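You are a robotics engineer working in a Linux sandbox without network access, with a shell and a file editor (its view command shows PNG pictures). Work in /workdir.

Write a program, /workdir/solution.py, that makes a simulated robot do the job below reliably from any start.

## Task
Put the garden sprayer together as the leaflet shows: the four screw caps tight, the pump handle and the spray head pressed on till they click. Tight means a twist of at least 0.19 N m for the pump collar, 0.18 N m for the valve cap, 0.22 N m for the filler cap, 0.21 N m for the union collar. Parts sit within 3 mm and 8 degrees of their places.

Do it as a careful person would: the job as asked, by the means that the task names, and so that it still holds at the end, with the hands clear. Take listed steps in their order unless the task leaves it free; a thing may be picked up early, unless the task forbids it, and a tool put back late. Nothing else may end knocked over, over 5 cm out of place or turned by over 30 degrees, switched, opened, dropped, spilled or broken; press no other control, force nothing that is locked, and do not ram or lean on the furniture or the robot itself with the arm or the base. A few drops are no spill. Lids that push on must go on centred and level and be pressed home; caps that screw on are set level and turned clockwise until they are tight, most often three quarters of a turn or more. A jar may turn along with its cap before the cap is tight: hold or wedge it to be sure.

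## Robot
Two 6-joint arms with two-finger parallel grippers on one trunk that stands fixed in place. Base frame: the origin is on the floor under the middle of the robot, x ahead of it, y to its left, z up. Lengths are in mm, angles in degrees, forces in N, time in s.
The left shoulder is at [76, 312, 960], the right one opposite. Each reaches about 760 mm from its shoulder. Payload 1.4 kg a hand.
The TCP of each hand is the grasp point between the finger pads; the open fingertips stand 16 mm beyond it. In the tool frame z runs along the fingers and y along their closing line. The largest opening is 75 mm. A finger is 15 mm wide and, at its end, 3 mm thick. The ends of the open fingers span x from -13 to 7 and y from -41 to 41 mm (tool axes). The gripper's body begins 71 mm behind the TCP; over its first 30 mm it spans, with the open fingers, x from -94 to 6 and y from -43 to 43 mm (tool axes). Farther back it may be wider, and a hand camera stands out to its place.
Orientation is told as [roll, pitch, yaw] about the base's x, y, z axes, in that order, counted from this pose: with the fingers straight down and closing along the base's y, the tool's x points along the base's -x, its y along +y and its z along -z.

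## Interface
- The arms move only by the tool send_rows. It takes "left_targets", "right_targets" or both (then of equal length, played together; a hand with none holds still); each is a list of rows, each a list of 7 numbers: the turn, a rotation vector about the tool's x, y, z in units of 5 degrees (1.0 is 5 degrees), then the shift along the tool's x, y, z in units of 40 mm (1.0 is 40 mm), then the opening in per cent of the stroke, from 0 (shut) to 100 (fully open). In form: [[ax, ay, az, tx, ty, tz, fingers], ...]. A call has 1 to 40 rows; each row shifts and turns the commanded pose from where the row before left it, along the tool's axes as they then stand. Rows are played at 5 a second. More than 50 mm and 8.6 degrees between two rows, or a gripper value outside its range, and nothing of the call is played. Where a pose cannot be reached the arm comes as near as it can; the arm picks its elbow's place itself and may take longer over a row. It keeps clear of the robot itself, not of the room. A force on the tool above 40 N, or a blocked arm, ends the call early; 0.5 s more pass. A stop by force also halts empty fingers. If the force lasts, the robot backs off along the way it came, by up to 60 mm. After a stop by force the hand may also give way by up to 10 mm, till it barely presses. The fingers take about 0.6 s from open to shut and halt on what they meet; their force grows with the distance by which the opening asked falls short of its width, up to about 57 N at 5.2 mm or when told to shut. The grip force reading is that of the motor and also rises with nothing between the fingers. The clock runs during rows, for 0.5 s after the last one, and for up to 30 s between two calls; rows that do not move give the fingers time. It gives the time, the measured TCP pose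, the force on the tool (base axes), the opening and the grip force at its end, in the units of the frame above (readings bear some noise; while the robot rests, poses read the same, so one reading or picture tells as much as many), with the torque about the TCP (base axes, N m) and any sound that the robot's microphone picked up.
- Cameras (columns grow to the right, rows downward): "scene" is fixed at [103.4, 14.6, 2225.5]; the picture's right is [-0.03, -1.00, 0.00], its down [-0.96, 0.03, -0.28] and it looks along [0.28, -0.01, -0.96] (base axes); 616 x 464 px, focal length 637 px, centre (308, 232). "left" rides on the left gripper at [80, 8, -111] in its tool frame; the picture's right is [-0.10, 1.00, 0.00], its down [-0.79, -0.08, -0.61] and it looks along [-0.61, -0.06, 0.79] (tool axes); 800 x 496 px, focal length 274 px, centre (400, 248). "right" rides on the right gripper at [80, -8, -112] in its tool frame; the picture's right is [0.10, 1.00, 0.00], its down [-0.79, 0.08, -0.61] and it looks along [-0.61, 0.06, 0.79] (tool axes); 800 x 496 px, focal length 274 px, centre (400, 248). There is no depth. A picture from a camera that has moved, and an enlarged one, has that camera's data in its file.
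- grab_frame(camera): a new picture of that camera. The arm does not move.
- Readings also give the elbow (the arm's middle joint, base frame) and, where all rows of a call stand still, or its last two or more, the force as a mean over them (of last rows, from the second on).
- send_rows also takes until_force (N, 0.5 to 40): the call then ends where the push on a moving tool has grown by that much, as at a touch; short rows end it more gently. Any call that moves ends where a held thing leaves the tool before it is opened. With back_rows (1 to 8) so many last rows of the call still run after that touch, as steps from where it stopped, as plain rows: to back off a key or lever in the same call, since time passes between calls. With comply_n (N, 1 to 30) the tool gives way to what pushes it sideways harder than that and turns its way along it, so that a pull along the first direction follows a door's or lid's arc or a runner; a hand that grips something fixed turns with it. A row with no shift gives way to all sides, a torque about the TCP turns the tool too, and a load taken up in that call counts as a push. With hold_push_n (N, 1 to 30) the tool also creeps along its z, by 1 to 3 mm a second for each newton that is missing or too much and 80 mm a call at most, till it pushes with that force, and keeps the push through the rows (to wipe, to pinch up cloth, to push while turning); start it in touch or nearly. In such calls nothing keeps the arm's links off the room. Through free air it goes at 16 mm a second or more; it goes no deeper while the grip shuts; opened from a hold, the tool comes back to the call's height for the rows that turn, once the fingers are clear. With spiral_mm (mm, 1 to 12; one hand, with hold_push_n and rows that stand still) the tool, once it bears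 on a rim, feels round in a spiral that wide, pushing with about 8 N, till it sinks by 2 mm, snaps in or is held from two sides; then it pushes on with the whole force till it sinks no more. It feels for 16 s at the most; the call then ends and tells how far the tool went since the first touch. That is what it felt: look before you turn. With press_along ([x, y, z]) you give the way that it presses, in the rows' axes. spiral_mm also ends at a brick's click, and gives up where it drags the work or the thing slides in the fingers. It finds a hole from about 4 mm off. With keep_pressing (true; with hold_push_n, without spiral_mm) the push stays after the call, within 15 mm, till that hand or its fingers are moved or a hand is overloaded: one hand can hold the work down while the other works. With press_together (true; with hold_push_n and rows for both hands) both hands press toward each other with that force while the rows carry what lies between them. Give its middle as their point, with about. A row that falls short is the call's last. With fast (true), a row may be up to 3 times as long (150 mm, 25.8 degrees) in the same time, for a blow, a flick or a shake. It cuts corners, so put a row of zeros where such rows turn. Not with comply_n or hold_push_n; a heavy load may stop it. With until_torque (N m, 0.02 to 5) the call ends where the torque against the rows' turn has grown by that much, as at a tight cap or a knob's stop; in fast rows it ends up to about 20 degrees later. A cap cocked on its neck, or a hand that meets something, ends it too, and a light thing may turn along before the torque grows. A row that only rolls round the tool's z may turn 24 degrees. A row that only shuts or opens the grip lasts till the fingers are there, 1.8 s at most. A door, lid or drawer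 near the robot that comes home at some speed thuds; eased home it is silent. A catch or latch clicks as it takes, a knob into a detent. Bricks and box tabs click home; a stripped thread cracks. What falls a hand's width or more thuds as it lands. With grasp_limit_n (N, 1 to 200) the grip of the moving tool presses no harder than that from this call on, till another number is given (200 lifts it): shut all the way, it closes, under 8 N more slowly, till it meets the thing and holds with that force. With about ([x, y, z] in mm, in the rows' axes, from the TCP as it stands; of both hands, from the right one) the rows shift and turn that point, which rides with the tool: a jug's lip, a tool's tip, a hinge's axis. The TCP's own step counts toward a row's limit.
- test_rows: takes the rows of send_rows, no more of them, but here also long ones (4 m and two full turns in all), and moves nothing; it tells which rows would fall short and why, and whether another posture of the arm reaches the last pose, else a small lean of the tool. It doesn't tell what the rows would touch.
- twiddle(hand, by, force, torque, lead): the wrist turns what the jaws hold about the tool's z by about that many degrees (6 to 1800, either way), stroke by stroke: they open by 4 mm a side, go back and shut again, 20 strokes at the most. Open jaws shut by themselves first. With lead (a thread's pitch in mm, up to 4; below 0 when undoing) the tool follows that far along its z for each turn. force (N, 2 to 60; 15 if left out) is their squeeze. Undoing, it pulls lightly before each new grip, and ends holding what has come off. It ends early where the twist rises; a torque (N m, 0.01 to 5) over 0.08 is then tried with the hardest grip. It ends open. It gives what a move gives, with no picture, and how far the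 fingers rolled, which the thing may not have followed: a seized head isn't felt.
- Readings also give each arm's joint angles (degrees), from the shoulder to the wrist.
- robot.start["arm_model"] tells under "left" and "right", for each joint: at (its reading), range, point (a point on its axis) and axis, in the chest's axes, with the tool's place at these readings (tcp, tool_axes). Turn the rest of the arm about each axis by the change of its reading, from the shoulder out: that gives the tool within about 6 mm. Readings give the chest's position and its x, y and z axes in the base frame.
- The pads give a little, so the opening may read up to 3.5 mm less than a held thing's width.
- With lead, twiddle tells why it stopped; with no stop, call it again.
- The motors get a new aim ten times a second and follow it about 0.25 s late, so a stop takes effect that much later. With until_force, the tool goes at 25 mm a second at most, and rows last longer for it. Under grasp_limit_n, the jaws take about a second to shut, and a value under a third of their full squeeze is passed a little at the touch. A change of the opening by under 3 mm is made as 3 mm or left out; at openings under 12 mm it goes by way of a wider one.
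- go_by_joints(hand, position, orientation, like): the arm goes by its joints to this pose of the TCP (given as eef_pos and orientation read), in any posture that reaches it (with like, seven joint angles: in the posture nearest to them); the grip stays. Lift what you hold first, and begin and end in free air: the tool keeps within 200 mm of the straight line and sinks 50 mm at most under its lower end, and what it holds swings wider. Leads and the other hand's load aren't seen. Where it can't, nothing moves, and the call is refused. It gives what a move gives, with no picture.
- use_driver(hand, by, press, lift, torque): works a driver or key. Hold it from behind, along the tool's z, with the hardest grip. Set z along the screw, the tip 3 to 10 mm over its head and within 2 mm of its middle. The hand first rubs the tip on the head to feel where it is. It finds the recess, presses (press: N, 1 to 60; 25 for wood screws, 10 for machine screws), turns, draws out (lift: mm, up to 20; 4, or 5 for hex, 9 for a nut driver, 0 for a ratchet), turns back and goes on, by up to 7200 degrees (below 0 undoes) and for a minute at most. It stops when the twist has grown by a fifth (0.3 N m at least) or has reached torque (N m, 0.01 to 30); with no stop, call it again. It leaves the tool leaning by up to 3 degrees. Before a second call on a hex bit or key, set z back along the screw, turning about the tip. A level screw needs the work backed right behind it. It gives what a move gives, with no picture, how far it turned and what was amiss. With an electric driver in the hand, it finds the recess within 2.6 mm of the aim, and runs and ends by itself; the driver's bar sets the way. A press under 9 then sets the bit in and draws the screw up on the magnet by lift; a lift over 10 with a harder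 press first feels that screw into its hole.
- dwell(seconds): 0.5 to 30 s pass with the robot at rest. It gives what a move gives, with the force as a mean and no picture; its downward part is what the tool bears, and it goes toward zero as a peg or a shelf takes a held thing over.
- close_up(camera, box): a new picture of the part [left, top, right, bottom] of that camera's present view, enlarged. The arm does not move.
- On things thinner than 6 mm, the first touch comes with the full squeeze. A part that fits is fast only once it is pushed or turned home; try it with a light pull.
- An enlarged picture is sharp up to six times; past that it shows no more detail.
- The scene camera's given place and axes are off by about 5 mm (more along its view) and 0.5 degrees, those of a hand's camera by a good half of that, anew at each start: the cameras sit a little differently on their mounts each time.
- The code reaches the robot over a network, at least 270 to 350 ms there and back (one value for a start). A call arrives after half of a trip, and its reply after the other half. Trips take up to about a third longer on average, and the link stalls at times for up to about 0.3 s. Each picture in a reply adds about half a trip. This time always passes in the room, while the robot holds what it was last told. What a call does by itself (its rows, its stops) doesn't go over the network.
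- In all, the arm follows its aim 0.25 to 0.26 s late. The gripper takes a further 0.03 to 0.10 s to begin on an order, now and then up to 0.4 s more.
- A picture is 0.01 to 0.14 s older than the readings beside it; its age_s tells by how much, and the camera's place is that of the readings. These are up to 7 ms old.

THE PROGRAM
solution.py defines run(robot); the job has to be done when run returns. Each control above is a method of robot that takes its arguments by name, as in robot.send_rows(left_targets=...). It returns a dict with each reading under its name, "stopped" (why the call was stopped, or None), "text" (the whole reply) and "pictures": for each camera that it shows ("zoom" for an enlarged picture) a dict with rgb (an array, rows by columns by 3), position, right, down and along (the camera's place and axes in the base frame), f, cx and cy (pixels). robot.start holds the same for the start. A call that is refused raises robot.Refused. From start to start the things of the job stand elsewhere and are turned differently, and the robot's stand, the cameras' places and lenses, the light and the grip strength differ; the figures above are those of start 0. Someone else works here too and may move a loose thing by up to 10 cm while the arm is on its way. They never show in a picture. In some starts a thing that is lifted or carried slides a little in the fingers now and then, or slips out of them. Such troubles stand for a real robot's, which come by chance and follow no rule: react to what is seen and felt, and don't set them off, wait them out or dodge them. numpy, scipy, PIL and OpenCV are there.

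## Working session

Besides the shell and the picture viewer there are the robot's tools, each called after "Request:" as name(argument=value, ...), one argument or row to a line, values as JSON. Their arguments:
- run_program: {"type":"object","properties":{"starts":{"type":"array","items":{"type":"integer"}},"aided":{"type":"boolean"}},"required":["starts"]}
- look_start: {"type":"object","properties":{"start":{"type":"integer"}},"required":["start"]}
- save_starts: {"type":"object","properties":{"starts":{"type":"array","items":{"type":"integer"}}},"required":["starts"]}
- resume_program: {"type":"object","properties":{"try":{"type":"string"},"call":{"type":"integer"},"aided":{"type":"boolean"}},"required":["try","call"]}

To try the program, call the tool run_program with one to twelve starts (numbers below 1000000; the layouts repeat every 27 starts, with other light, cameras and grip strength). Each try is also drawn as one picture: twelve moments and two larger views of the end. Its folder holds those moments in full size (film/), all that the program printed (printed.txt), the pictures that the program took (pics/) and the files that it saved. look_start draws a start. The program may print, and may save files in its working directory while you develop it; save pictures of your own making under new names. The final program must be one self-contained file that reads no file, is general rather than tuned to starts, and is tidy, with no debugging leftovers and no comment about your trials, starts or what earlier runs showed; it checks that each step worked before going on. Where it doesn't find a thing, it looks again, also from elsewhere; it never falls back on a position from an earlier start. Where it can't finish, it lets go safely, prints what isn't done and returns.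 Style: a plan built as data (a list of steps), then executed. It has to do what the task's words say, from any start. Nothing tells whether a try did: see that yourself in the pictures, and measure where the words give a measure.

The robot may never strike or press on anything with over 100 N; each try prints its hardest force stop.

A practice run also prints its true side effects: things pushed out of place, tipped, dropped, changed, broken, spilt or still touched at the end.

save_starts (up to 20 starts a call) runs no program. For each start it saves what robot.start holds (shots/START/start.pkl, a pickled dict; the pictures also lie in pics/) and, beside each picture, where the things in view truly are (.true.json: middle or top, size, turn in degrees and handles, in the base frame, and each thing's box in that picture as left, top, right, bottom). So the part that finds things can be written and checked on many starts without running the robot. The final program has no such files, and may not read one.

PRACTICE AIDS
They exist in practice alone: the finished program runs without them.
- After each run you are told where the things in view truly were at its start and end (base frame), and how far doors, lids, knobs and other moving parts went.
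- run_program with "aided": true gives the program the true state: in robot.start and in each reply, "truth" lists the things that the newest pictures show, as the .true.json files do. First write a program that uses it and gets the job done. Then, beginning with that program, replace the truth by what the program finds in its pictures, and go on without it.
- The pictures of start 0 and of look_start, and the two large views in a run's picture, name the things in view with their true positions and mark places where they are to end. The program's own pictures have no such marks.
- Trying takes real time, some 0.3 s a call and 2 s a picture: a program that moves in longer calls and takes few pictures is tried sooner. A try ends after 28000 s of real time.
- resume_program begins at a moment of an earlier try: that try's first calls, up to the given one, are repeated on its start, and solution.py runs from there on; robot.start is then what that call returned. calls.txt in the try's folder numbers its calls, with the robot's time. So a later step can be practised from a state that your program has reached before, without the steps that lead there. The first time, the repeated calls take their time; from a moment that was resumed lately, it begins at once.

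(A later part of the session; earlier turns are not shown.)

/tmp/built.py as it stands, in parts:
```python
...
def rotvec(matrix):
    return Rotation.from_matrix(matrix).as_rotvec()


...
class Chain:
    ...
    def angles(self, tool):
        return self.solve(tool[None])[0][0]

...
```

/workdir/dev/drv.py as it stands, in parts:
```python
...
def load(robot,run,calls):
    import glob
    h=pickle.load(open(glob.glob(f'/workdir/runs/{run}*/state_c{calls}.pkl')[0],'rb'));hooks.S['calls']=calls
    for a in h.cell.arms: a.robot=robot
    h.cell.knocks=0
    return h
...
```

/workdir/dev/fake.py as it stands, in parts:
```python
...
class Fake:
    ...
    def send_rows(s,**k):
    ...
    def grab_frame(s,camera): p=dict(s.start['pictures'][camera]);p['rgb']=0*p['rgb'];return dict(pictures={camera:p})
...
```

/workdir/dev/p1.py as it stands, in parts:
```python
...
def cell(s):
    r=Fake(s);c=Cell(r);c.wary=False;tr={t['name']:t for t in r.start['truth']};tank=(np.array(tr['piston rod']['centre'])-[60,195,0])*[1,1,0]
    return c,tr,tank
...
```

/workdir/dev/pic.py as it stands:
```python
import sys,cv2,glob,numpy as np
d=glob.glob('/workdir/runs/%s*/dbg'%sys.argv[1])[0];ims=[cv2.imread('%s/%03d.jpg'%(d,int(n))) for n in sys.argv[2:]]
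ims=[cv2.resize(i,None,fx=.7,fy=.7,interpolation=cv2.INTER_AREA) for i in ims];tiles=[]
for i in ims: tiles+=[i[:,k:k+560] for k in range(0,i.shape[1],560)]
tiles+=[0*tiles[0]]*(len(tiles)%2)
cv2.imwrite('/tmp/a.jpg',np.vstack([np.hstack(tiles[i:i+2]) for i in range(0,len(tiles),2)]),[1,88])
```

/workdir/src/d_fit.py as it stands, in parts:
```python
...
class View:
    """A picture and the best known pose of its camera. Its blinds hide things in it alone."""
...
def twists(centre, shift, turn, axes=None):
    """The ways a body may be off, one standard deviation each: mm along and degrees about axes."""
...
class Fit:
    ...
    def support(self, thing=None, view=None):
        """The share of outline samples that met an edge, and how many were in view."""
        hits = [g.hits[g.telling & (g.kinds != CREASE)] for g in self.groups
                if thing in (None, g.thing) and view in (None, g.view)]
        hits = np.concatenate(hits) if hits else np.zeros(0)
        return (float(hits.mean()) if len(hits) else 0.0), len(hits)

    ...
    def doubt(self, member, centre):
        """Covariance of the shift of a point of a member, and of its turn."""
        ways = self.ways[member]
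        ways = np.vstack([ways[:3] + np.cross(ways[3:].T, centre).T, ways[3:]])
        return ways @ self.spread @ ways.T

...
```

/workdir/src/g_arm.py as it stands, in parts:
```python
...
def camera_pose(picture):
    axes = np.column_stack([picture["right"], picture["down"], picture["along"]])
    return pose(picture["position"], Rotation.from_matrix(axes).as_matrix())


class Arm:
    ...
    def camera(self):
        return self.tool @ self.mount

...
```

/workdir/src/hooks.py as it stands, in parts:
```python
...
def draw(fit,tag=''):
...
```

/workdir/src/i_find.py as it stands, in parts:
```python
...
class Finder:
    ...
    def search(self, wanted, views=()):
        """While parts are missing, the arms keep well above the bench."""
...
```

```bash
cd /workdir; sed -n 866,892p runs/034_start140/log.txt | cut -c1-200; sed -n 844,853p runs/034_start140/calls.txt | cut -c1-330; cat runs/034_start140/printed.txt | tail -20 | cut -c1-250; python dev/pic.py 034_start140 198 200 205
```

```text
[1980 242 c839]   gripped 57.1 of 57.7
[1986 242 c840]  stroke 88.22 False 0.11 [-2.8 -2.1  0.7]
[1993 242 c843]   unsteady (1.4511372403952532, 0.26011161973288854)
[1995 243 c845]   pic 198 
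[1995 243 c845]   cap (0.9343065693430657, 274) [  0.55  -0.04 845.78] 0.07
[1998 243 c846]   gripped 57.4 of 57.7
[2005 243 c847]  stroke 88.41 False 0.12 [-2.2 -2.2  1.2]
[2024 243 c849]   gripped 0.0 of 57.7
[2024 243 c849] TROUBLE screw the pump collar tight : the fingers don't hold the pump collar
[2030 243 c851] STEP 15 fit the pump collar
[2032 243 c852] travel left 1 14 [3.26 0.51] False
[2034 243 c854] travel right 2 22 [1.43 0.25] False
[2034 243 c854] inspect pump collar [  0.    0.  895.9]
[2037 243 c855] travel left 1 19 [3.82 0.34] False
[2039 244 c856]   orient left (0.24607329842931938, 573) (17.69515144032437, 2.7617489676139617) tank (0.27692307692307694, 65) (0.3333333333333333, 6)
[2039 244 c856]   pic 199 
[2042 244 c858] travel right 1 13 [2.23 0.21] False
[2044 245 c859]   orient right (0.17425742574257425, 505) (14.385101230263373, 2.1847804068998298) tank (0.08823529411764706, 34) (0.16666666666666666, 12)
[2044 245 c859]   pic 200 
[2046 245 c860]   finding pump collar [ -0.41   4.31 874.08] 6.69 [-6.29 -0.35  0.35 78.45] True
[2046 245 c860] sweep [ 75.  60. 785.] 0.61280996
[2048 245 c862] travel left 1 6 [1.62 0.16] False
[2051 247 c863]   orient left (0.33843537414965985, 588) (23.233957352129885, 1.5274580733677297) tank (0.5573770491803278, 61) (0.0, 0)
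[2051 247 c863]   pic 201 
[2053 247 c864] sweep [-87. -63. 762.] 0.42553115
[2055 247 c865] travel right 2 13 [2.88 0.41] False
[2058 248 c866]   orient right (0.17349397590361446, 415) (10.865754846236943, 0.8189681599521381) tank (0.0425531914893617, 47) (0.14285714285714285, 7)
844 1925.2 s dwell
845 1925.6 s close_up
846 1928.4 s send_rows
847 1932.4 s send_rows
848 1937.1 s send_rows
849 1942.6 s send_rows
850 1944.2 s send_rows
851 1946.8 s send_rows
852 1950.7 s send_rows
853 1951.8 s go_by_joints
screw the pump collar tight: the fingers don't hold the pump collar
fit the pump collar: the right arm doesn't get where it should
the right arm doesn't get where it should
the right arm doesn't get where it should
the right arm doesn't get where it should
Not done: fit the pump collar; screw the pump collar tight; fit the head; press the head on; fit the handle; press the handle on
```

View /tmp/a.jpg

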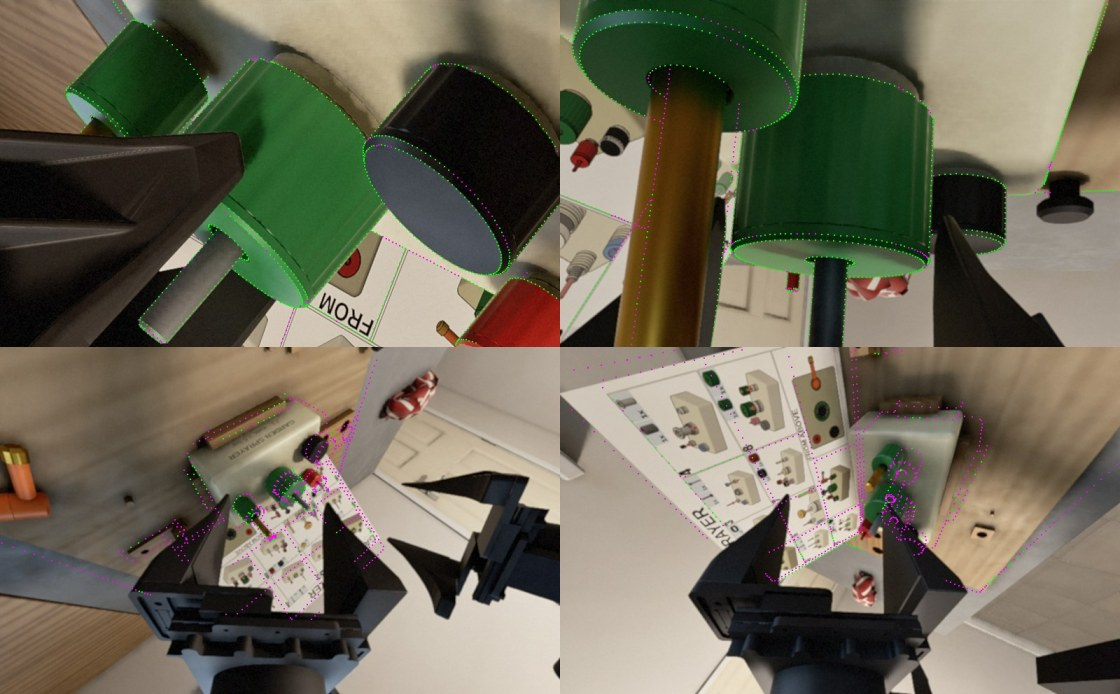

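```bash
cd /workdir; ls runs/034_start140/film; ls runs/034_start140/pics | grep -n "^8[45][0-9]" | tr '\n' ' '; cat src/hooks.py; sed -n '/def make_bench/,/^def make_surr/p' src/f_shapes.py
```

```text
00_0s.png
01_54s.png
02_93s.png
03_195s.png
04_320s.png
05_505s.png
06_704s.png
07_975s.png
08_1203s.png
09_1484s.png
10_1737s.png
11_2098s.png
639:841_zoom.json 640:841_zoom.png 641:842_zoom.json 642:842_zoom.png 643:846_left.json 644:846_left.png 645:848_right.json 646:848_right.png 647:849_zoom.json 648:849_zoom.png 649:851_zoom.json 650:851_zoom.png 651:855_zoom.json 652:855_zoom.png 653:857_zoom.json 654:857_zoom.png 655:858_zoom.json 656:858_zoom.png """Development only: logging and overlays."""
import time, numpy as np, cv2, os
np.set_printoptions(precision=2, suppress=True, linewidth=220, legacy='1.25')
S=dict(t0=time.time(),n=0,calls=0,f=None,draw=True,data=[],hook=lambda *a:None)
def log(*a):
    if S['f'] is None: S['f']=open('log.txt','a')
    print('[%4.0f %3.0f c%d]'%(time.time()-S['t0'],time.process_time(),S['calls']),*[round(x,2) if isinstance(x,float) else x for x in a],file=S['f'],flush=True)
def draw(fit,tag=''):
    if not S['draw']: return
    ims=[]
    for v in fit.views:
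        im=(255*(v.rgb/255.)**.75).astype('u1')
        for g in fit.groups:
            if g.view is v:
                for p,k,t in zip(g.pixels.astype(int),g.hits,g.telling): im[max(p[1]-1,0):p[1]+1,max(p[0]-1,0):p[0]+1]=(0,255,0) if k else (255,0,255) if t else (0,128,255)
        ims.append(cv2.resize(im,(800,496)))
    ims+=[0*ims[0]]*(len(ims)%2 if len(ims)>1 else 0)
    im=ims[0] if len(ims)==1 else np.vstack([np.hstack(ims[i:i+2]) for i in range(0,len(ims),2)])
    os.makedirs('dbg',exist_ok=True);S['n']+=1
    cv2.imwrite('dbg/%03d.jpg'%S['n'],im[...,::-1],[cv2.IMWRITE_JPEG_QUALITY,88]);log('  pic',S['n'],tag)
class Counted:
    def __init__(s,r): s.r=r;s.start=r.start;s.Refused=r.Refused
    def __getattr__(s,n):
        f=getattr(s.r,n)
        def g(**k):
            S['calls']+=1;r=f(**k);S['last']=r
            odd=[l for l in r.get('text','').split('\n') if l and not l.startswith(('left_','right_','time_s','chest','left joints allow','stops so far','right joints allow'))]
            if odd and n not in('close_up','grab_frame'): log('  TEXT',' | '.join(odd)[:400])
            return r
        return g
    def __getstate__(s): return {}
    def __setstate__(s,d): pass
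def make_bench():
    lean = np.radians(30.0)
    sheet = pose([104.5, -0.25, 766.1], np.column_stack(
        [[0, -1, 0], [np.sin(lean), 0, np.cos(lean)], [-np.cos(lean), 0, np.sin(lean)]]))
    rows = (8.7, 95.6, 183.4, 270.5)
    frames = ([[(u, rows[0], 0), (u, rows[3], 0)] for u in (-201, -101, 201)]
              + [[(u, rows[1], 0), (u, rows[3], 0)] for u in (0, 101)]
              + [[(50.5, rows[0], 0), (50.5, rows[1], 0)]]
              + [[(-201, v, 0), (201, v, 0)] for v in rows])
    prop = [(x, y, z) for y in (-205, 205) for x, z in ((112, BOARD), (330, BOARD), (256, 1022))]
    return [
        Thing("tank", [block((-70, 70), (-105, 105), (BOARD, TANK_TOP), 9.0)]),
        Thing("necks", [neck("pump", 23.3, 855, [(21, 0), (21, 3), (16.85, 3)]),
                        neck("valve", 11.5, 855, [(9.2, 0), (8.1, 1.1)]),
                        neck("filler", 17.5, 853, [(15, 0), (13.8, 1.2)]),
                        neck("union", 11.5, 855, [(7.05, 0), (5.55, 1.5)])]),
        Thing("leaflet", [block((-210.1, 210.1), (1.6, 301.6), (-0.5, 0)), Lines(frames, UP, PRINTED)], sheet),
        Thing("stands", bored_block((32.2, 87.8), (171, 292.7), 779.9, [(60, 195, 13.3), (60, 265, 17)])
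              + [block((42.4, 77.6), (-266.8, -173.6), (BOARD, 771.5)),
                 block((47.4, 72.6), (-202.6, -177.6), (771.5, 796))]),
        Thing("cleats", [block((side * 71, side * 84.8), (-69.7, 69.7), (BOARD, 785.6)) for side in (1, -1)]
              + [block((-39.8, 39.8), (side * 106, side * 120), (BOARD, 785.6)) for side in (1, -1)]),
        Thing("pegs", [block((-165, -135), (93, 123), (BOARD, 772)),
                       post(-149.6, 58.5, 3, BOARD, 773), post(-47, -205, 3, BOARD, 773)], crisp=False),
        Thing("board", [block(BOARD_X, BOARD_Y, (TABLE, BOARD))]),
        Thing("table", [block((-400, 500), (-900, 900), (600, TABLE))], crisp=False),
        Thing("prop", [Hull(prop)], crisp=False),
    ]


def make_surroundings(bench):
```

```bash
cd /workdir/runs/034_start140; wc -l calls.txt; awk '{print $1,$2,$4}' calls.txt | sed -n '838,900p' | tr '\n' ';'; echo; ls pics | sed 's/_.*//' | sort -n | uniq | tail -60 | tr '\n' ' '; python - <<'E'
import cv2,numpy as np
a=[cv2.imread('film/%s'%f) for f in ('10_1737s.png','11_2098s.png')]
print(a[0].shape)
cv2.imwrite('/tmp/a.jpg',np.hstack(a))
E
```

```text
914 calls.txt
838 1912.3 send_rows;839 1914.1 send_rows;840 1918.1 send_rows;841 1922.9 send_rows;842 1923.3 close_up;843 1923.8 close_up;844 1925.2 dwell;845 1925.6 close_up;846 1928.4 send_rows;847 1932.4 send_rows;848 1937.1 send_rows;849 1942.6 send_rows;850 1944.2 send_rows;851 1946.8 send_rows;852 1950.7 send_rows;853 1951.8 go_by_joints;854 1957.3 send_rows;855 1964.1 send_rows;856 1964.4 grab_frame;857 1965.8 close_up;858 1969.9 send_rows;859 1970.3 grab_frame;860 1971.8 close_up;861 1973.5 go_by_joints;862 1975.8 send_rows;863 1976.1 grab_frame;864 1977.9 close_up;865 1982.7 send_rows;866 1983.0 grab_frame;867 1984.7 close_up;868 1987.4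 send_rows;869 1987.8 grab_frame;870 1989.5 close_up;871 1993.4 send_rows;872 1993.8 grab_frame;873 1995.4 close_up;874 2001.7 send_rows;875 2002.0 grab_frame;876 2003.7 close_up;877 2016.5 send_rows;878 2022.6 send_rows;879 2023.1 grab_frame;880 2024.7 close_up;881 2028.5 send_rows;882 2030.5 send_rows;883 2030.9 close_up;884 2033.6 send_rows;885 2035.2 send_rows;886 2039.8 send_rows;887 2040.9 go_by_joints;888 2044.6 send_rows;889 2045.7 go_by_joints;890 2047.6 send_rows;891 2048.6 go_by_joints;892 2050.5 send_rows;893 2052.1 send_rows;894 2053.2 go_by_joints;895 2059.8 send_rows;896 2060.9 go_by_joints;897 2062.9 send_rows;898 2064.0 go_by_joints;899 2066.0 send_rows;900 2067.2 go_by_joints;
771 781 782 793 794 796 801 802 808 809 811 816 818 819 820 826 827 833 834 836 837 841 842 846 848 849 851 855 857 858 860 871 873 874 876 886 887 889 891 893 904 905 907 919 920 922 923 926 927 929 930 932 933 935 936 938 939 942 943 947 (400, 640, 3)
```

View /tmp/a.jpg

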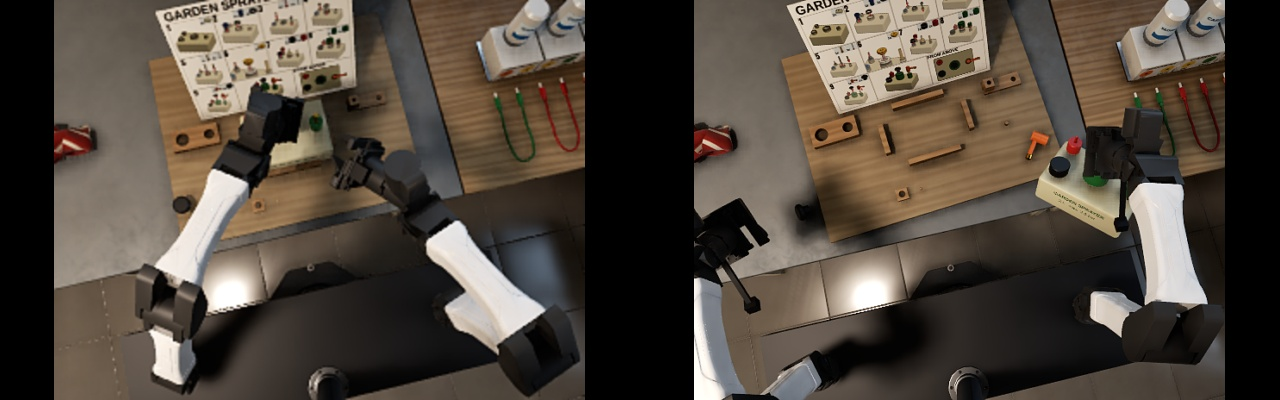

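```bash
cd /workdir; cat src/e_calib.py; sed -n '/^class Fit/,$p' src/d_fit.py; sed -n '/^class Part/,$p' src/f_shapes.py | head -90
```

```text
from d_fit import *

# --------------------------------------------------------------------------------------
# Where an arm truly is. The bench's frame has the base's axes and its origin under the tank.
# --------------------------------------------------------------------------------------


def twist_between(A, B):
    """The twist that takes pose A to B, as a shift of its origin and a turn."""
    return np.concatenate([B[..., :3, 3] - A[..., :3, 3],
                           rotvec(B[..., :3, :3] @ np.swapaxes(A[..., :3, :3], -1, -2))], -1)


def about_origin(point):
    """Turns a shift of the point and a turn about it into a twist."""
    change = np.eye(6)
    change[:3, 3:] = np.cross(point, np.eye(3)).T
    return change


class Calibration:
    """An arm's joint offsets, its place at the bench and its camera's place on the hand.

    They are learnt from the pictures in which the bench has been found.
    """

    SPREAD = np.array([0.8, 0.8, 1.0, 4.0, 2.0, 2.0] + [16.0, 14.0, 8.0] + [2.0, 2.0, 3.5] + [0.3] * 3)
    SCATTER = np.array([0.6] * 3 + [np.radians(0.12)] * 3)

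    def __init__(self, chain, mount, bench):
        self.chain, self.given_mount, self.bench = chain, mount, np.asarray(bench, float)
        self.values, self.spread = np.zeros(15), np.diag(self.SPREAD ** 2)
        self.sights, self.mount_sights = [], []

    def mount(self, values=None):
        values = self.values if values is None else values
        return self.given_mount @ pose(values[9:12], rot(np.radians(values[12:])))

    def true_tool(self, angles, values=None):
        values = self.values if values is None else values
        return shifted(self.chain.tool(angles + values[:6]), values[6:9] - self.bench)

    def camera(self, angles, values=None):
        return self.true_tool(angles, values) @ self.mount(values)

    def postures(self, tools):
        """The angles that the motors read at true tool poses, and the slack that is left."""
        angles, spare = self.chain.solve(shifted(tools, self.bench - self.values[6:9]))
        angles = angles - self.values[:6]
        limits = self.chain.limits
        room = np.minimum(angles - limits[:, 0], limits[:, 1] - angles).min(axis=1)
        return angles, np.minimum(room, spare)

    def linearised(self, place):
        now = place(self.values)
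        return now, np.stack([twist_between(now, place(self.values + 0.01 * way)) / 0.01
                              for way in np.eye(15)], -1)

    def doubt(self, angles):
        """The ways in which the camera may be off at a posture."""
        now, slopes = self.linearised(lambda values: self.camera(angles, values))
        spread = slopes @ self.spread @ slopes.T + np.diag(self.SCATTER ** 2)
        return about_origin(now[:3, 3]) @ np.linalg.cholesky(spread)

    def learn(self, angles, camera, knowledge):
        """Takes in a camera's pose, known by the given inverse covariance."""
        knowledge = np.linalg.solve(np.eye(6) + knowledge * self.SCATTER ** 2, knowledge)
        self.sights.append((angles, camera, knowledge))
        self.update()

    def learn_mount(self, mount, knowledge):
        self.mount_sights.append((mount, knowledge))
        self.update()

    def update(self):
        for _ in range(3):
            normal, pull = np.diag(self.SPREAD ** -2.0), -self.values / self.SPREAD ** 2
            terms = [(*self.linearised(self.mount), *sight) for sight in self.mount_sights]
            if self.sights:
                angles, cameras, knowledge = (np.array(column) for column in zip(*self.sights))
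                terms += zip(*self.linearised(lambda v: self.camera(angles, v)), cameras, knowledge)
            for now, slopes, seen, knowledge in terms:
                miss = twist_between(now, seen)
                knowledge = knowledge / (1 + max(0.0, miss @ knowledge @ miss - 15) / 30)
                normal += slopes.T @ knowledge @ slopes
                pull += slopes.T @ knowledge @ miss
            self.spread = np.linalg.inv(normal)
            self.values = self.values + self.spread @ pull
class Fit:
    """Moves views and things till the things' edges lie on those in the pictures.

    Each freedom is a list of views and things that move together, and their twists. The fit
    looks for edges within each of the reaches (mm) in turn.
    """

    def __init__(self, views, things, freedoms, reaches=(3.0, 1.2), others=(), step=7.0):
        self.views, self.things, self.step = views, things, step
        self.hiding = list(things) + list(others)
        self.ways, start = {}, 0
        count = sum(ways.shape[1] for _, ways in freedoms)
        for members, ways in freedoms:
            for member in members:
                self.ways.setdefault(member, np.zeros((6, count)))[:, start:start + ways.shape[1]] = ways
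            start += ways.shape[1]
        self.moved, self.spread = np.zeros(count), np.eye(count)
        self.groups = []
        for turn, reach in enumerate(reaches):
            self.settle(reach, search=turn == 0)

    def settle(self, reach, search):
        still = np.zeros((6, len(self.moved)))
        groups = [Edges(v, t, self.hiding, self.step) for v in self.views for t in self.things if t.crisp]
        self.groups = [g for g in groups if len(g)]
        if not self.groups:
            return
        columns = []
        for g in self.groups:
            scale = g.view.f / g.depth
            span = max(reach * np.median(scale), 3.0)
            where, strength, step = g.peaks(span)
            slopes = g.slopes() @ (self.ways.get(g.thing, still) - self.ways.get(g.view, still))
            trust = np.where(g.kinds == CREASE, 0.5, 1.0) / np.sqrt(1 + len(g) / 40)
            columns.append((where, strength, slopes, np.full(len(g), span),
                            np.hypot(0.6 * step, 0.15 * scale), trust))
        where, strength, slopes, span, noise, trust = (np.concatenate(c) for c in zip(*columns))

        def merit(moves, width):
            miss = (where[None] - (moves @ slopes.T)[..., None]) / width[:, None]
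            found = (strength * np.exp(-0.5 * miss ** 2)).max(2)
            return found @ trust - 0.15 * np.sum((moves + self.moved) ** 2, 1)

        def climb(move, widths):
            for width in widths:
                miss = where - (slopes @ move)[:, None]
                pull = strength ** 2 * np.exp(-0.5 * (miss / width[:, None]) ** 2)
                total = pull.sum(1)
                weight = trust * total / (total + 0.04) / width ** 2
                normal = (slopes.T * weight) @ slopes + np.eye(len(move))
                offset = (pull * miss).sum(1) / (total + 1e-12)
                move = move + np.linalg.solve(normal, slopes.T @ (weight * offset) - move - self.moved)
            return move, normal

        starts = np.zeros((1, len(self.moved)))
        if search:
            guesses = np.random.default_rng(0).normal(size=(240, len(self.moved))) * 1.2
            scores = np.concatenate([merit(g, np.maximum(span / 5, noise)) for g in np.split(guesses, 8)])
            starts = np.vstack([starts, guesses[np.argsort(-scores)[:5]]])
        widths = [np.maximum(span * share, noise) for share in (.35, .3, .25, .2, .15, .1, .07, .05, 0, 0)]
        climbs = [climb(start, widths) for start in starts]
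        move, normal = climbs[int(np.argmax(merit(np.array([c[0] for c in climbs]), 1.5 * noise)))]
        self.moved += move
        self.spread = np.linalg.inv(normal)
        for member, ways in self.ways.items():
            member.pose = twisted(member.pose, ways @ move)
        miss = (where - (slopes @ move)[:, None]) / noise[:, None]
        hits = ((strength > 0.2) & (np.abs(miss) < 2.2)).any(1)
        for g, met in zip(self.groups, np.split(hits, np.cumsum([len(g) for g in self.groups])[:-1])):
            g.hits, g.telling = met, met | ~g.dazzled()

    def support(self, thing=None, view=None):
        """The share of outline samples that met an edge, and how many were in view."""
        hits = [g.hits[g.telling & (g.kinds != CREASE)] for g in self.groups
                if thing in (None, g.thing) and view in (None, g.view)]
        hits = np.concatenate(hits) if hits else np.zeros(0)
        return (float(hits.mean()) if len(hits) else 0.0), len(hits)

    def shows(self, part):
        """Whether each view that should show a fair piece of a part bears it out."""
        shares = [self.support(part, view) for view in self.views]
        return self.support(part)[1] >= 20 and all(share >= part.crispness or count < 25 for share, count in shares)

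    def doubt(self, member, centre):
        """Covariance of the shift of a point of a member, and of its turn."""
        ways = self.ways[member]
        ways = np.vstack([ways[:3] + np.cross(ways[3:].T, centre).T, ways[3:]])
        return ways @ self.spread @ ways.T

    def knowledge(self, member):
        """The inverse covariance, from the pictures alone, of a member that is free in all ways."""
        ways = self.ways[member]
        used = np.abs(ways).sum(0) > 0
        ways = np.vstack([ways[:3] + np.cross(ways[3:].T, member.pose[:3, 3]).T, ways[3:]])[:, used]
        back = np.linalg.inv(ways)
        return back.T @ (np.linalg.inv(self.spread[np.ix_(used, used)]) - np.eye(6)) @ back


def likeness(view, edges, moves, blur):
    """How well the edges lie on the picture's after each of an array of rigid moves."""
    points, across = (np.concatenate([getattr(e, name) for e in edges]) for name in ("points", "across"))
    doubled = np.column_stack([across[:, 0] ** 2 - across[:, 1] ** 2, 2 * across[:, 0] * across[:, 1]])
    scores = []
    for batch in np.array_split(moves, 1 + len(moves) * len(points) // 200000):
        pixels = view.project(points @ np.swapaxes(batch[:, :3, :3], 1, 2) + batch[:, None, :3, 3])[0]
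        found = np.sum(sample(view.grain(blur), pixels) * doubled, 2)
        scores.append(np.mean(found * view.shows(pixels), 1))
    return np.concatenate(scores)


def moves_of(twists_, centre):
    """Rigid moves for an array of twists that are small at the centre."""
    moves = np.tile(np.eye(4), (len(twists_), 1, 1))
    moves[:, :3, :3] = rot(twists_[:, 3:])
    moves[:, :3, 3] = centre + twists_[:, :3] + np.cross(twists_[:, 3:], centre) - moves[:, :3, :3] @ centre
    return moves
class Part(Thing):
    """A part of the sprayer. Its state is "lost", "loose", "held" or "fitted"."""

    def __init__(self, name):
        solids = [Lathe(OUTLINES[name])]
        self.round = name != "head"
        super().__init__(name, solids if self.round else solids + [Lathe(NOZZLE, NOZZLE_PLACE)])
        self.state, self.home, self.clear_height = "lost", None, None
        self.placed = self.known = self.trusted = self.amiss = self.clicked = self.fast = False
        self.reversible, self.soft = name in ("seal", "spring"), name == "seal"
        self.crispness, self.pale = 0.35 if name == "spring" else 0.52, COLOURS[name] == "white"
        self.height, self.radius = solids[0].high, solids[0].radius
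        self.skin = np.concatenate([solid.surface(4.0) for solid in self.solids])
        self.middle = (self.skin.min(0) + self.skin.max(0)) / 2
        self.size = np.linalg.norm(self.skin - self.middle, axis=1).max()
        self.rests, self.outposts = resting_turns(self.skin, self.round), spread_out(self.skin, 48)

    def lose(self):
        self.state, self.known = "lost", False

    def near_home(self):
        return np.linalg.norm((self.pose - self.home)[:2, 3]) < 25

    def laid(self, turn, spot):
        """The pose with this turn in which it lies on a level top, with its middle over a spot."""
        place = pose(spot - turn @ self.middle, turn)
        return shifted(place, UP * (spot[2] - apply(place, self.skin)[:, 2].min()))

    def reversed(self, place):
        """The pose in which it lies end for end."""
        return place @ pose(UP * self.height, np.diag([1.0, -1, -1]))

    def play(self):
        """The ways in which it may sit off its place when it is fitted."""
        return twists(self.pose[:3, 3], [0.6, 0.6, 0.3], [0.6, 0.6, 0])

    @property
    def centre(self):
        return apply(self.pose, self.middle)

    @property
    def axis(self):
        return self.pose[:3, 2]


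# --------------------------------------------------------------------------------------
# The hand, in the tool's frame
# --------------------------------------------------------------------------------------

STROKE = 75.0


def finger_section(z):
    """The back and front x of a finger at a height, and its inner and outer y from the pad."""
    back = np.interp(-z, [-16, -13, 20, 38, 50, 66], [-6, -7, -40, -62, -88, -96])
    return back, 8.0, max(0.0, -z / 25), np.interp(-z, [-16, 15, 56], [2.8, 6.5, 24.5])


def finger_balls():
    balls = []
    for z in (14.6, 11, 7, 2, -4, -11, -19, -28, -39, -52):
        back, front, inner, outer = finger_section(z)
        radius = (outer - inner) / 2
        count = 2 + int((front - back - 2 * radius) / max(4.5, 1.5 * radius))
        balls += [(x, inner + radius, z, radius) for x in np.linspace(back + radius, front - radius, count)]
    return np.array(balls + [(x, 14, -65, 11) for x in (-86, -65, -44, -23, -2)])


FINGER_BALLS = finger_balls()
PALM_BALLS = np.array([(x, y, -79, 14) for x in np.linspace(-84, -4, 5) for y in np.linspace(-31, 31, 4)]
                      + [(-44, 0, z, 32) for z in (-108, -135, -162, -188)] + [(-84, 0, -100, 22)]
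                      + [(x, 0, -124, 12) for x in (0, 20, 40, 60)] + [(85, 0, -122, 25)], float)


def hand_balls(opening):
    """Balls (x, y, z, radius) that fill the hand."""
    finger = FINGER_BALLS + [0, opening / 2, 0, 0]
    return np.vstack([finger, finger * [1, -1, 1, 1], PALM_BALLS])


def hand_solids(opening):
    def piece(side, heights):
        return Hull([(x, side * (opening / 2 + y), z) for z in heights
                     for x in finger_section(z)[:2] for y in finger_section(z)[2:]])
    return ([piece(side, heights) for side in (1, -1) for heights in ((13.5, -15), (-15, -38), (-38, -56, -72))]
            + [block((-96, 9), (-44, 44), (-90, -65)), post(-44, 0, 31, -200, -88), block((0, 100), (-18, 18), (-140, -116))])


def finger_outline(opening):
    """The fingers' edges that the hand's own camera sees against the background."""
```

```bash
cd /workdir; ls runs/034_start140/pics | grep -E "^(88[0-9]|89[0-9]|90[0-9])_.*png" | tr '\n' ' '; cat runs/034_start140/pics/886_*.json | head -c 600; sed -n '/^def make_surr/,/^class Part/p' src/f_shapes.py | head -30
```

```text
886_zoom.png 887_zoom.png 889_zoom.png 891_zoom.png 893_zoom.png 904_zoom.png 905_zoom.png 907_zoom.png {"position": [344.6, 177.3, 941.9], "right": [0.2716, 0.7628, -0.5869], "down": [0.3486, 0.4904, 0.7988], "along": [0.8971, -0.4215, -0.1327], "f": 1319.5, "cx": 679.3, "cy": 712.7, "age_s": 0.036}def make_surroundings(bench):
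    """Room to keep out of: the robot's stand, and what lies on the tables beside the board."""
    return Thing("surroundings", [block((-400 - bench[0], 170 - bench[0]), (-900, 900), (0, 905)),
                                  block((-400, 500), (500, 900), (TABLE, 830)),
                                  block((-400, 500), (-900, -500), (TABLE, 800)),
                                  block((0, 500), (-900, -520), (TABLE, 1080))], crisp=False)


# --------------------------------------------------------------------------------------
# The sprayer's parts. Each has its origin at its foot and its z up, as it is when fitted.
# --------------------------------------------------------------------------------------


def cap_outline(radius, height, inner, hole, chamfer=1.2):
    return [(inner, 0), (radius, 0), (radius, height - chamfer), (radius - chamfer, height),
            (hole, height), (hole, height - 4), (inner, height - 4)]


OUTLINES = {
    "sieve": [(0, 0), (11.1, 0), (13.1, 2), (13.1, 34.3), (17.1, 34.3), (17.1, 43), (10.2, 43), (10.2, 4), (0, 4)],
    "seal": [(16.9, 0), (20.3, 0), (20.3, 12), (16.9, 12)],
    "pin": [(0, 0), (7.5, 0), (7.5, 6), (3, 6), (3, 47.1), (2.1, 48), (0, 48)],
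    "dip tube": [(0, 0), (4, 0), (5, 1), (5, 86.2), (11, 86.2), (11, 99), (7.6, 99), (6.4, 97.8), (6.4, 88), (0, 88)],
    "spring": [(4.3, 0), (6.2, 0), (6.2, 19.7), (4.3, 19.7)],
    "barrel": [(0, 0), (14, 0), (16.2, 2.2), (16.2, 84.2), (22.9, 84.2), (22.9, 92.8), (14.4, 92.8), (13, 91.4),
               (13, 5), (0, 5)],
    "riser": [(0, 0), (5, 0), (6, 1), (6, 10.2), (10.6, 10.2), (10.6, 13.2), (9.8, 14), (5.5, 14), (5.5, 61),
              (4.3, 62.2), (0, 62.2)],
    "rod": [(0, 0), (11.3, 0), (12.4, 1.1), (12.4, 10), (4.9, 10), (4.9, 139), (3.9, 140), (0, 140)],
    "bush": [(5.4, 0), (12.45, 0), (12.45, 8.3), (18.9, 8.3), (18.9, 17), (5.4, 17)],
```

```bash
cd /workdir; ls runs/034_start140/pics | grep png | sort -n | tail -24 | tr '\n' ' '; cat > /tmp/t1.py <<'E'
import sys,pickle,json,glob,cv2
sys.path.insert(0,'/workdir/src')
from m_plan import *
import hooks,os
os.chdir('/tmp')
h=pickle.load(open('/workdir/runs/034_start140/state_c851.pkl','rb'));cell=h.cell
print(cell.arms[0].calibration.bench,[ (p.name,p.state,p.centre) for p in cell.parts.values() if p.name in('head','handle')])
def pic(n):
    f=glob.glob(f'/workdir/runs/034_start140/pics/{n}_*.png')[0]
    d=json.load(open(f[:-3]+'json'));d['rgb']=cv2.imread(f)[...,::-1].copy();return d,f
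for n in sys.argv[1:]:
    d,f=pic(n);arm=cell.arms[int(d['position'][1]<0)]
    told=camera_pose(d)@inv(arm.calibration.given_mount);ang=arm.chain.angles(told)
    cam=arm.calibration.camera(ang)
    view=View(d,cam,[]);ways=np.hstack([twists(0*UP,[40,40,0],[0,0,6])])
    search([view],cell.bench,ways,[view],count=12000)
    fit=cell.fit([view],[([view],np.hstack([ways/8,arm.calibration.doubt(ang)]))],(6,3,1.5))
    move=cam@inv(view.pose)
    print(f,fit.support(),move[:3,3],np.degrees(rotvec(move[:3,:3])),[(t.name,fit.support(t)) for t in cell.bench if t.crisp])
    fit=Fit([view],cell.bench+[cell.parts['head'],cell.parts['handle']],[([view],ways/1000)],(1.5,))
    hooks.draw(fit)
E
rm -rf /tmp/dbg; python /tmp/t1.py 919 922 926 929 932 935; python - <<'E'
import cv2,numpy as np,glob
a=[cv2.resize(cv2.imread(f),None,fx=.8,fy=.8) for f in sorted(glob.glob('/tmp/dbg/*.jpg'))[:4]]
cv2.imwrite('/tmp/a.jpg',np.vstack([np.hstack(a[:2]),np.hstack(a[2:])]))
E
```

```text
887_zoom.png 889_zoom.png 891_zoom.png 893_zoom.png 904_zoom.png 905_zoom.png 907_zoom.png 919_left.png 920_zoom.png 922_right.png 923_zoom.png 926_left.png 927_zoom.png 929_right.png 930_zoom.png 932_right.png 933_zoom.png 935_left.png 936_zoom.png 938_right.png 939_zoom.png 942_right.png 943_zoom.png 947_zoom.png [546.23 -30.81  -0.  ] [('handle', 'loose', array([-107.79,  296.72,  776.51])), ('head', 'loose', array([-134.21, -257.09,  773.82]))]
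/workdir/runs/034_start140/pics/919_left.png (0.7339901477832512, 609) [36.75 -6.76  0.81] [-0.21 -0.03  4.29] [('tank', (1.0, 63)), ('necks', (0.125, 8)), ('leaflet', (0.6932270916334662, 251)), ('stands', (0.6842105263157895, 19)), ('cleats', (0.7586206896551724, 29)), ('board', (0.7528089887640449, 89))]
/workdir/runs/034_start140/pics/922_right.png (0.45791245791245794, 594) [32.76  2.28 -0.28] [0.2  0.06 4.59] [('tank', (0.5172413793103449, 29)), ('necks', (0.0, 12)), ('leaflet', (0.2717391304347826, 276)), ('stands', (0.4, 30)), ('cleats', (0.875, 32)), ('board', (0.7014925373134329, 67))]
/workdir/runs/034_start140/pics/926_left.png (0.6964047936085219, 751) [38.42 -7.85  0.97] [-0.31 -0.13  4.19] [('tank', (0.8481012658227848, 79)), ('necks', (0.4444444444444444, 9)), ('leaflet', (0.6640211640211641, 378)), ('stands', (0.6756756756756757, 37)), ('cleats', (0.9090909090909091, 22)), ('board', (0.6352941176470588, 85))]
/workdir/runs/034_start140/pics/929_right.png (0.451505016722408, 598) [33.17 -5.77 -1.19] [-0.21  0.08  4.48] [('tank', (0.7297297297297297, 37)), ('necks', (0.0, 12)), ('leaflet', (0.31203007518796994, 266)), ('stands', (0.4411764705882353, 34)), ('cleats', (0.48, 25)), ('board', (0.7402597402597403, 77))]
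/workdir/runs/034_start140/pics/932_right.png (0.6005917159763313, 676) [34.73 -0.22 -0.51] [ 0.1  -0.01  4.65] [('tank', (0.8653846153846154, 52)), ('necks', (0.25, 12)), ('leaflet', (0.5233644859813084, 321)), ('stands', (0.5, 36)), ('cleats', (0.6551724137931034, 29)), ('board', (0.7948717948717948, 78))]
/workdir/runs/034_start140/pics/935_left.png (0.6204724409448819, 635) [39.08 -4.82  1.15] [-0.11 -0.17  4.47] [('tank', (0.7222222222222222, 54)), ('necks', (0.3, 10)), ('leaflet', (0.5422077922077922, 308)), ('stands', (0.6363636363636364, 11)), ('cleats', (0.6857142857142857, 35)), ('board', (0.7051282051282052, 78))]
```

View /tmp/a.jpg

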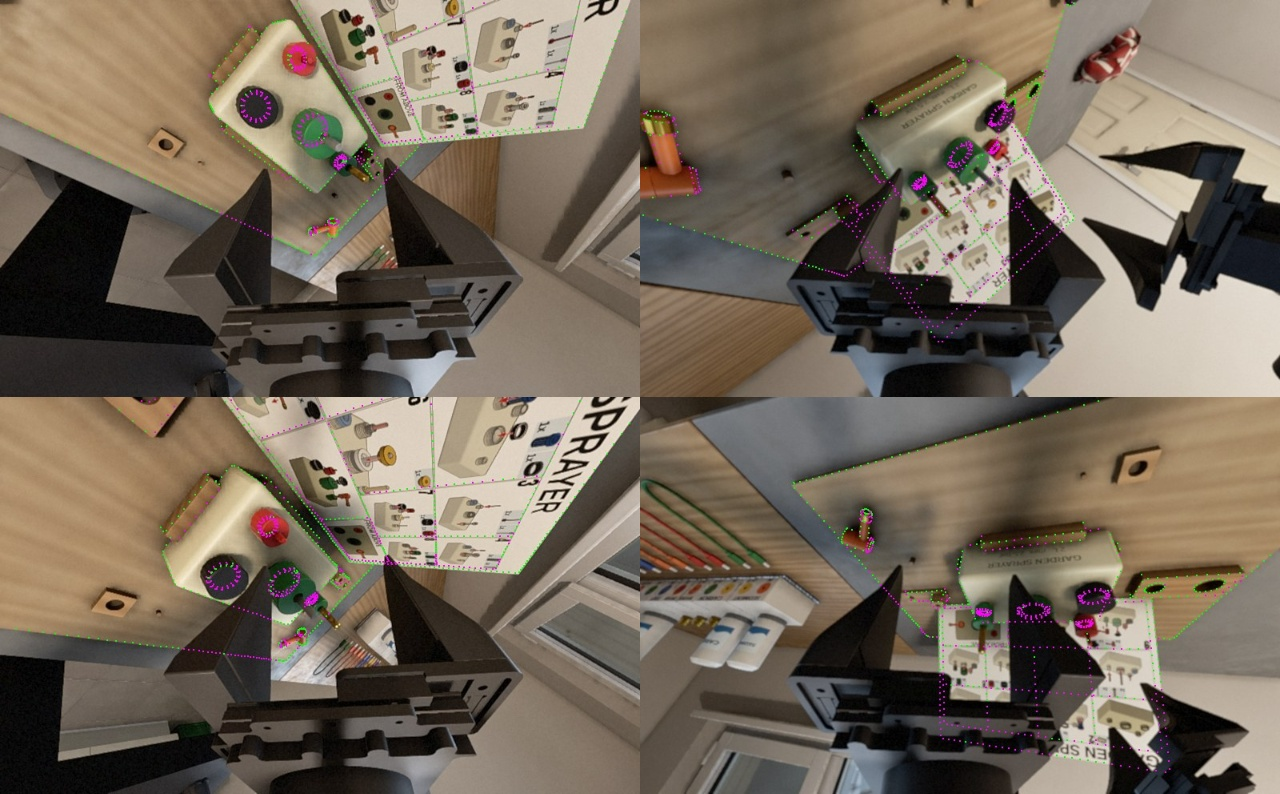

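```bash
cd /workdir; cp solution.py dev/solution_drv.py; cat > solution.py <<'E'
import numpy as np, cv2
def run(robot):
    print(robot.start['text'])
    def snap(n):
        for c in ('left','scene'):
            cv2.imwrite(f'diag_{n}_{c}.png',robot.grab_frame(camera=c)['pictures'][c]['rgb'][...,::-1])
    snap(0)
    r=robot.send_rows(right_targets=[[0,0,0,0,0,0,0]]*2,grasp_limit_n=17)
    print(r['text'])
    snap(1)
E
ls -d runs/034_start140
```

```text
runs/034_start140
```

Request:
resume_program(
  try="034_start140",
  call=848,
)

```text
start 140: the program ran to its end; ended at 1945 s after 5 calls; force stops 0; side effects: gs collar is still touched; picture: runs/035_start140/film.png
truly, at the start (base frame, mm): neck seal middle [350.0, 226.0, 768.0], turned -20.0 degrees; pump barrel middle [618.0, 334.0, 769.0], turned 170.0 degrees; piston rod middle [610.0, 162.0, 832.0], turned -90.0 degrees; guide bush middle [688.0, 229.0, 770.0], turned 161.0 degrees; valve pin middle [376.0, 6.0, 786.0], turned 15.0 degrees; valve spring middle [397.0, 185.0, 772.0], turned 108.0 degrees; filler sieve middle [353.0, -112.0, 783.0], turned -104.0 degrees; dip tube middle [610.0, -223.0, 811.0], turned -90.0 degrees; brass riser middle [591.0, -406.0, 758.0], turned -174.0 degrees; pump collar middle [502.0, 136.0, 783.0], turned 14.0 degrees; pump handle middle [442.0, 263.0, 777.0], turned -130.0 degrees; valve cap middle [449.0, 35.0, 775.0], turned 176.0 degrees; filler cap middle [556.0, -247.0, 774.0], turned 32.0 degrees; union collar middle [409.0, -124.0, 778.0], turned -150.0 degrees; spray head middle [416.0, -290.0, 773.0], turned 141.0 degrees; green tube middle [431.0, -634.0, 754.0]
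truly, at the end (base frame, mm): piston rod middle [579.0, -36.0, 855.0], turned -106.0 degrees; valve pin middle [615.0, 43.0, 864.0], turned 30.0 degrees; brass riser middle [586.0, -112.0, 890.0], turned -64.0 degrees; pump collar middle [580.0, -36.0, 866.0], turned 31.0 degrees; pump handle middle [449.0, 249.0, 777.0], turned -125.0 degrees; valve cap middle [616.0, 43.0, 857.0], turned 169.0 degrees; filler cap middle [544.0, 37.0, 854.0], turned 74.0 degrees; union collar middle [586.0, -112.0, 861.0], turned -167.0 degrees; spray head middle [464.0, -304.0, 773.0], turned 145.0 degrees; sprayer tank middle [580.0, -37.0, 810.0], turned -86.0 degrees; garden sprayer board middle [624.0, -34.0, 773.0], turned -86.0 degrees; leaflet middle [780.0, -22.0, 895.0], turned -86.0 degrees
time_s: 1937.1
left_eef_pos: [467.3, 118.0, 922.4]
left_orientation: [-47.2, -29.4, 13.6]
left_contact_force: [0.4, 0.5, 0.2]
left_moment: [0.01, 0.01, 0.01]
left_gripper_width: 69.7
left_finger_force: 0.0
left_joint angles: [10.5, 16.1, 0.0, 115.9, 2.4, 57.8, 24.9]
left_elbow: [151.8, 283.0, 1214.0]
right_eef_pos: [560.9, -65.4, 881.7]
right_orientation: [-2.4, -35.6, 62.8]
right_contact_force: [-7.6, -9.8, 8.6]
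right_moment: [-0.29, -0.85, -1.12]
right_gripper_width: 64.4
right_finger_force: 0.3
right_joint angles: [21.5, 47.5, 0.0, 63.4, 39.3, 69.4, -35.0]
right_elbow: [260.1, -220.9, 1138.0]
right joints allow a turn about the tool's z of: [160.0, -80.0]
chest position: [-0.4, -0.2, 959.9]
chest axes: [[1.0, 0.0, 0.0003], [0.0, 1.0, 0.0002], [-0.0003, -0.0002, 1.0]]
time_s: 1943.6
left_eef_pos: [467.3, 118.0, 922.4]
left_orientation: [-47.2, -29.4, 13.6]
left_contact_force: [0.1, 0.4, 0.3]
left_mean force: [-0.07, 0.11, -0.02]
left_moment: [0.03, -0.02, 0.0]
left_gripper_width: 69.7
left_finger_force: 0.1
left_joint angles: [10.5, 16.1, 0.0, 115.9, 2.4, 57.8, 24.9]
left_elbow: [151.8, 283.0, 1214.0]
right_eef_pos: [544.0, -60.0, 872.8]
right_orientation: [2.0, -35.2, 65.0]
right_contact_force: [0.3, -6.7, 2.0]
right_mean force: [-1.91, -10.45, 5.79]
right_moment: [0.04, -0.01, -0.06]
right_gripper_width: 0.6
right_finger_force: 1.3
right_joint angles: [21.6, 48.3, 0.0, 63.5, 42.4, 65.0, -38.3]
right_elbow: [262.0, -220.0, 1135.9]
right joints allow a turn about the tool's z of: [160.0, -80.0]
chest position: [-0.2, -0.2, 959.9]
chest axes: [[1.0, 0.0, 0.0001], [0.0, 1.0, 0.0002], [-0.0001, -0.0002, 1.0]]
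```

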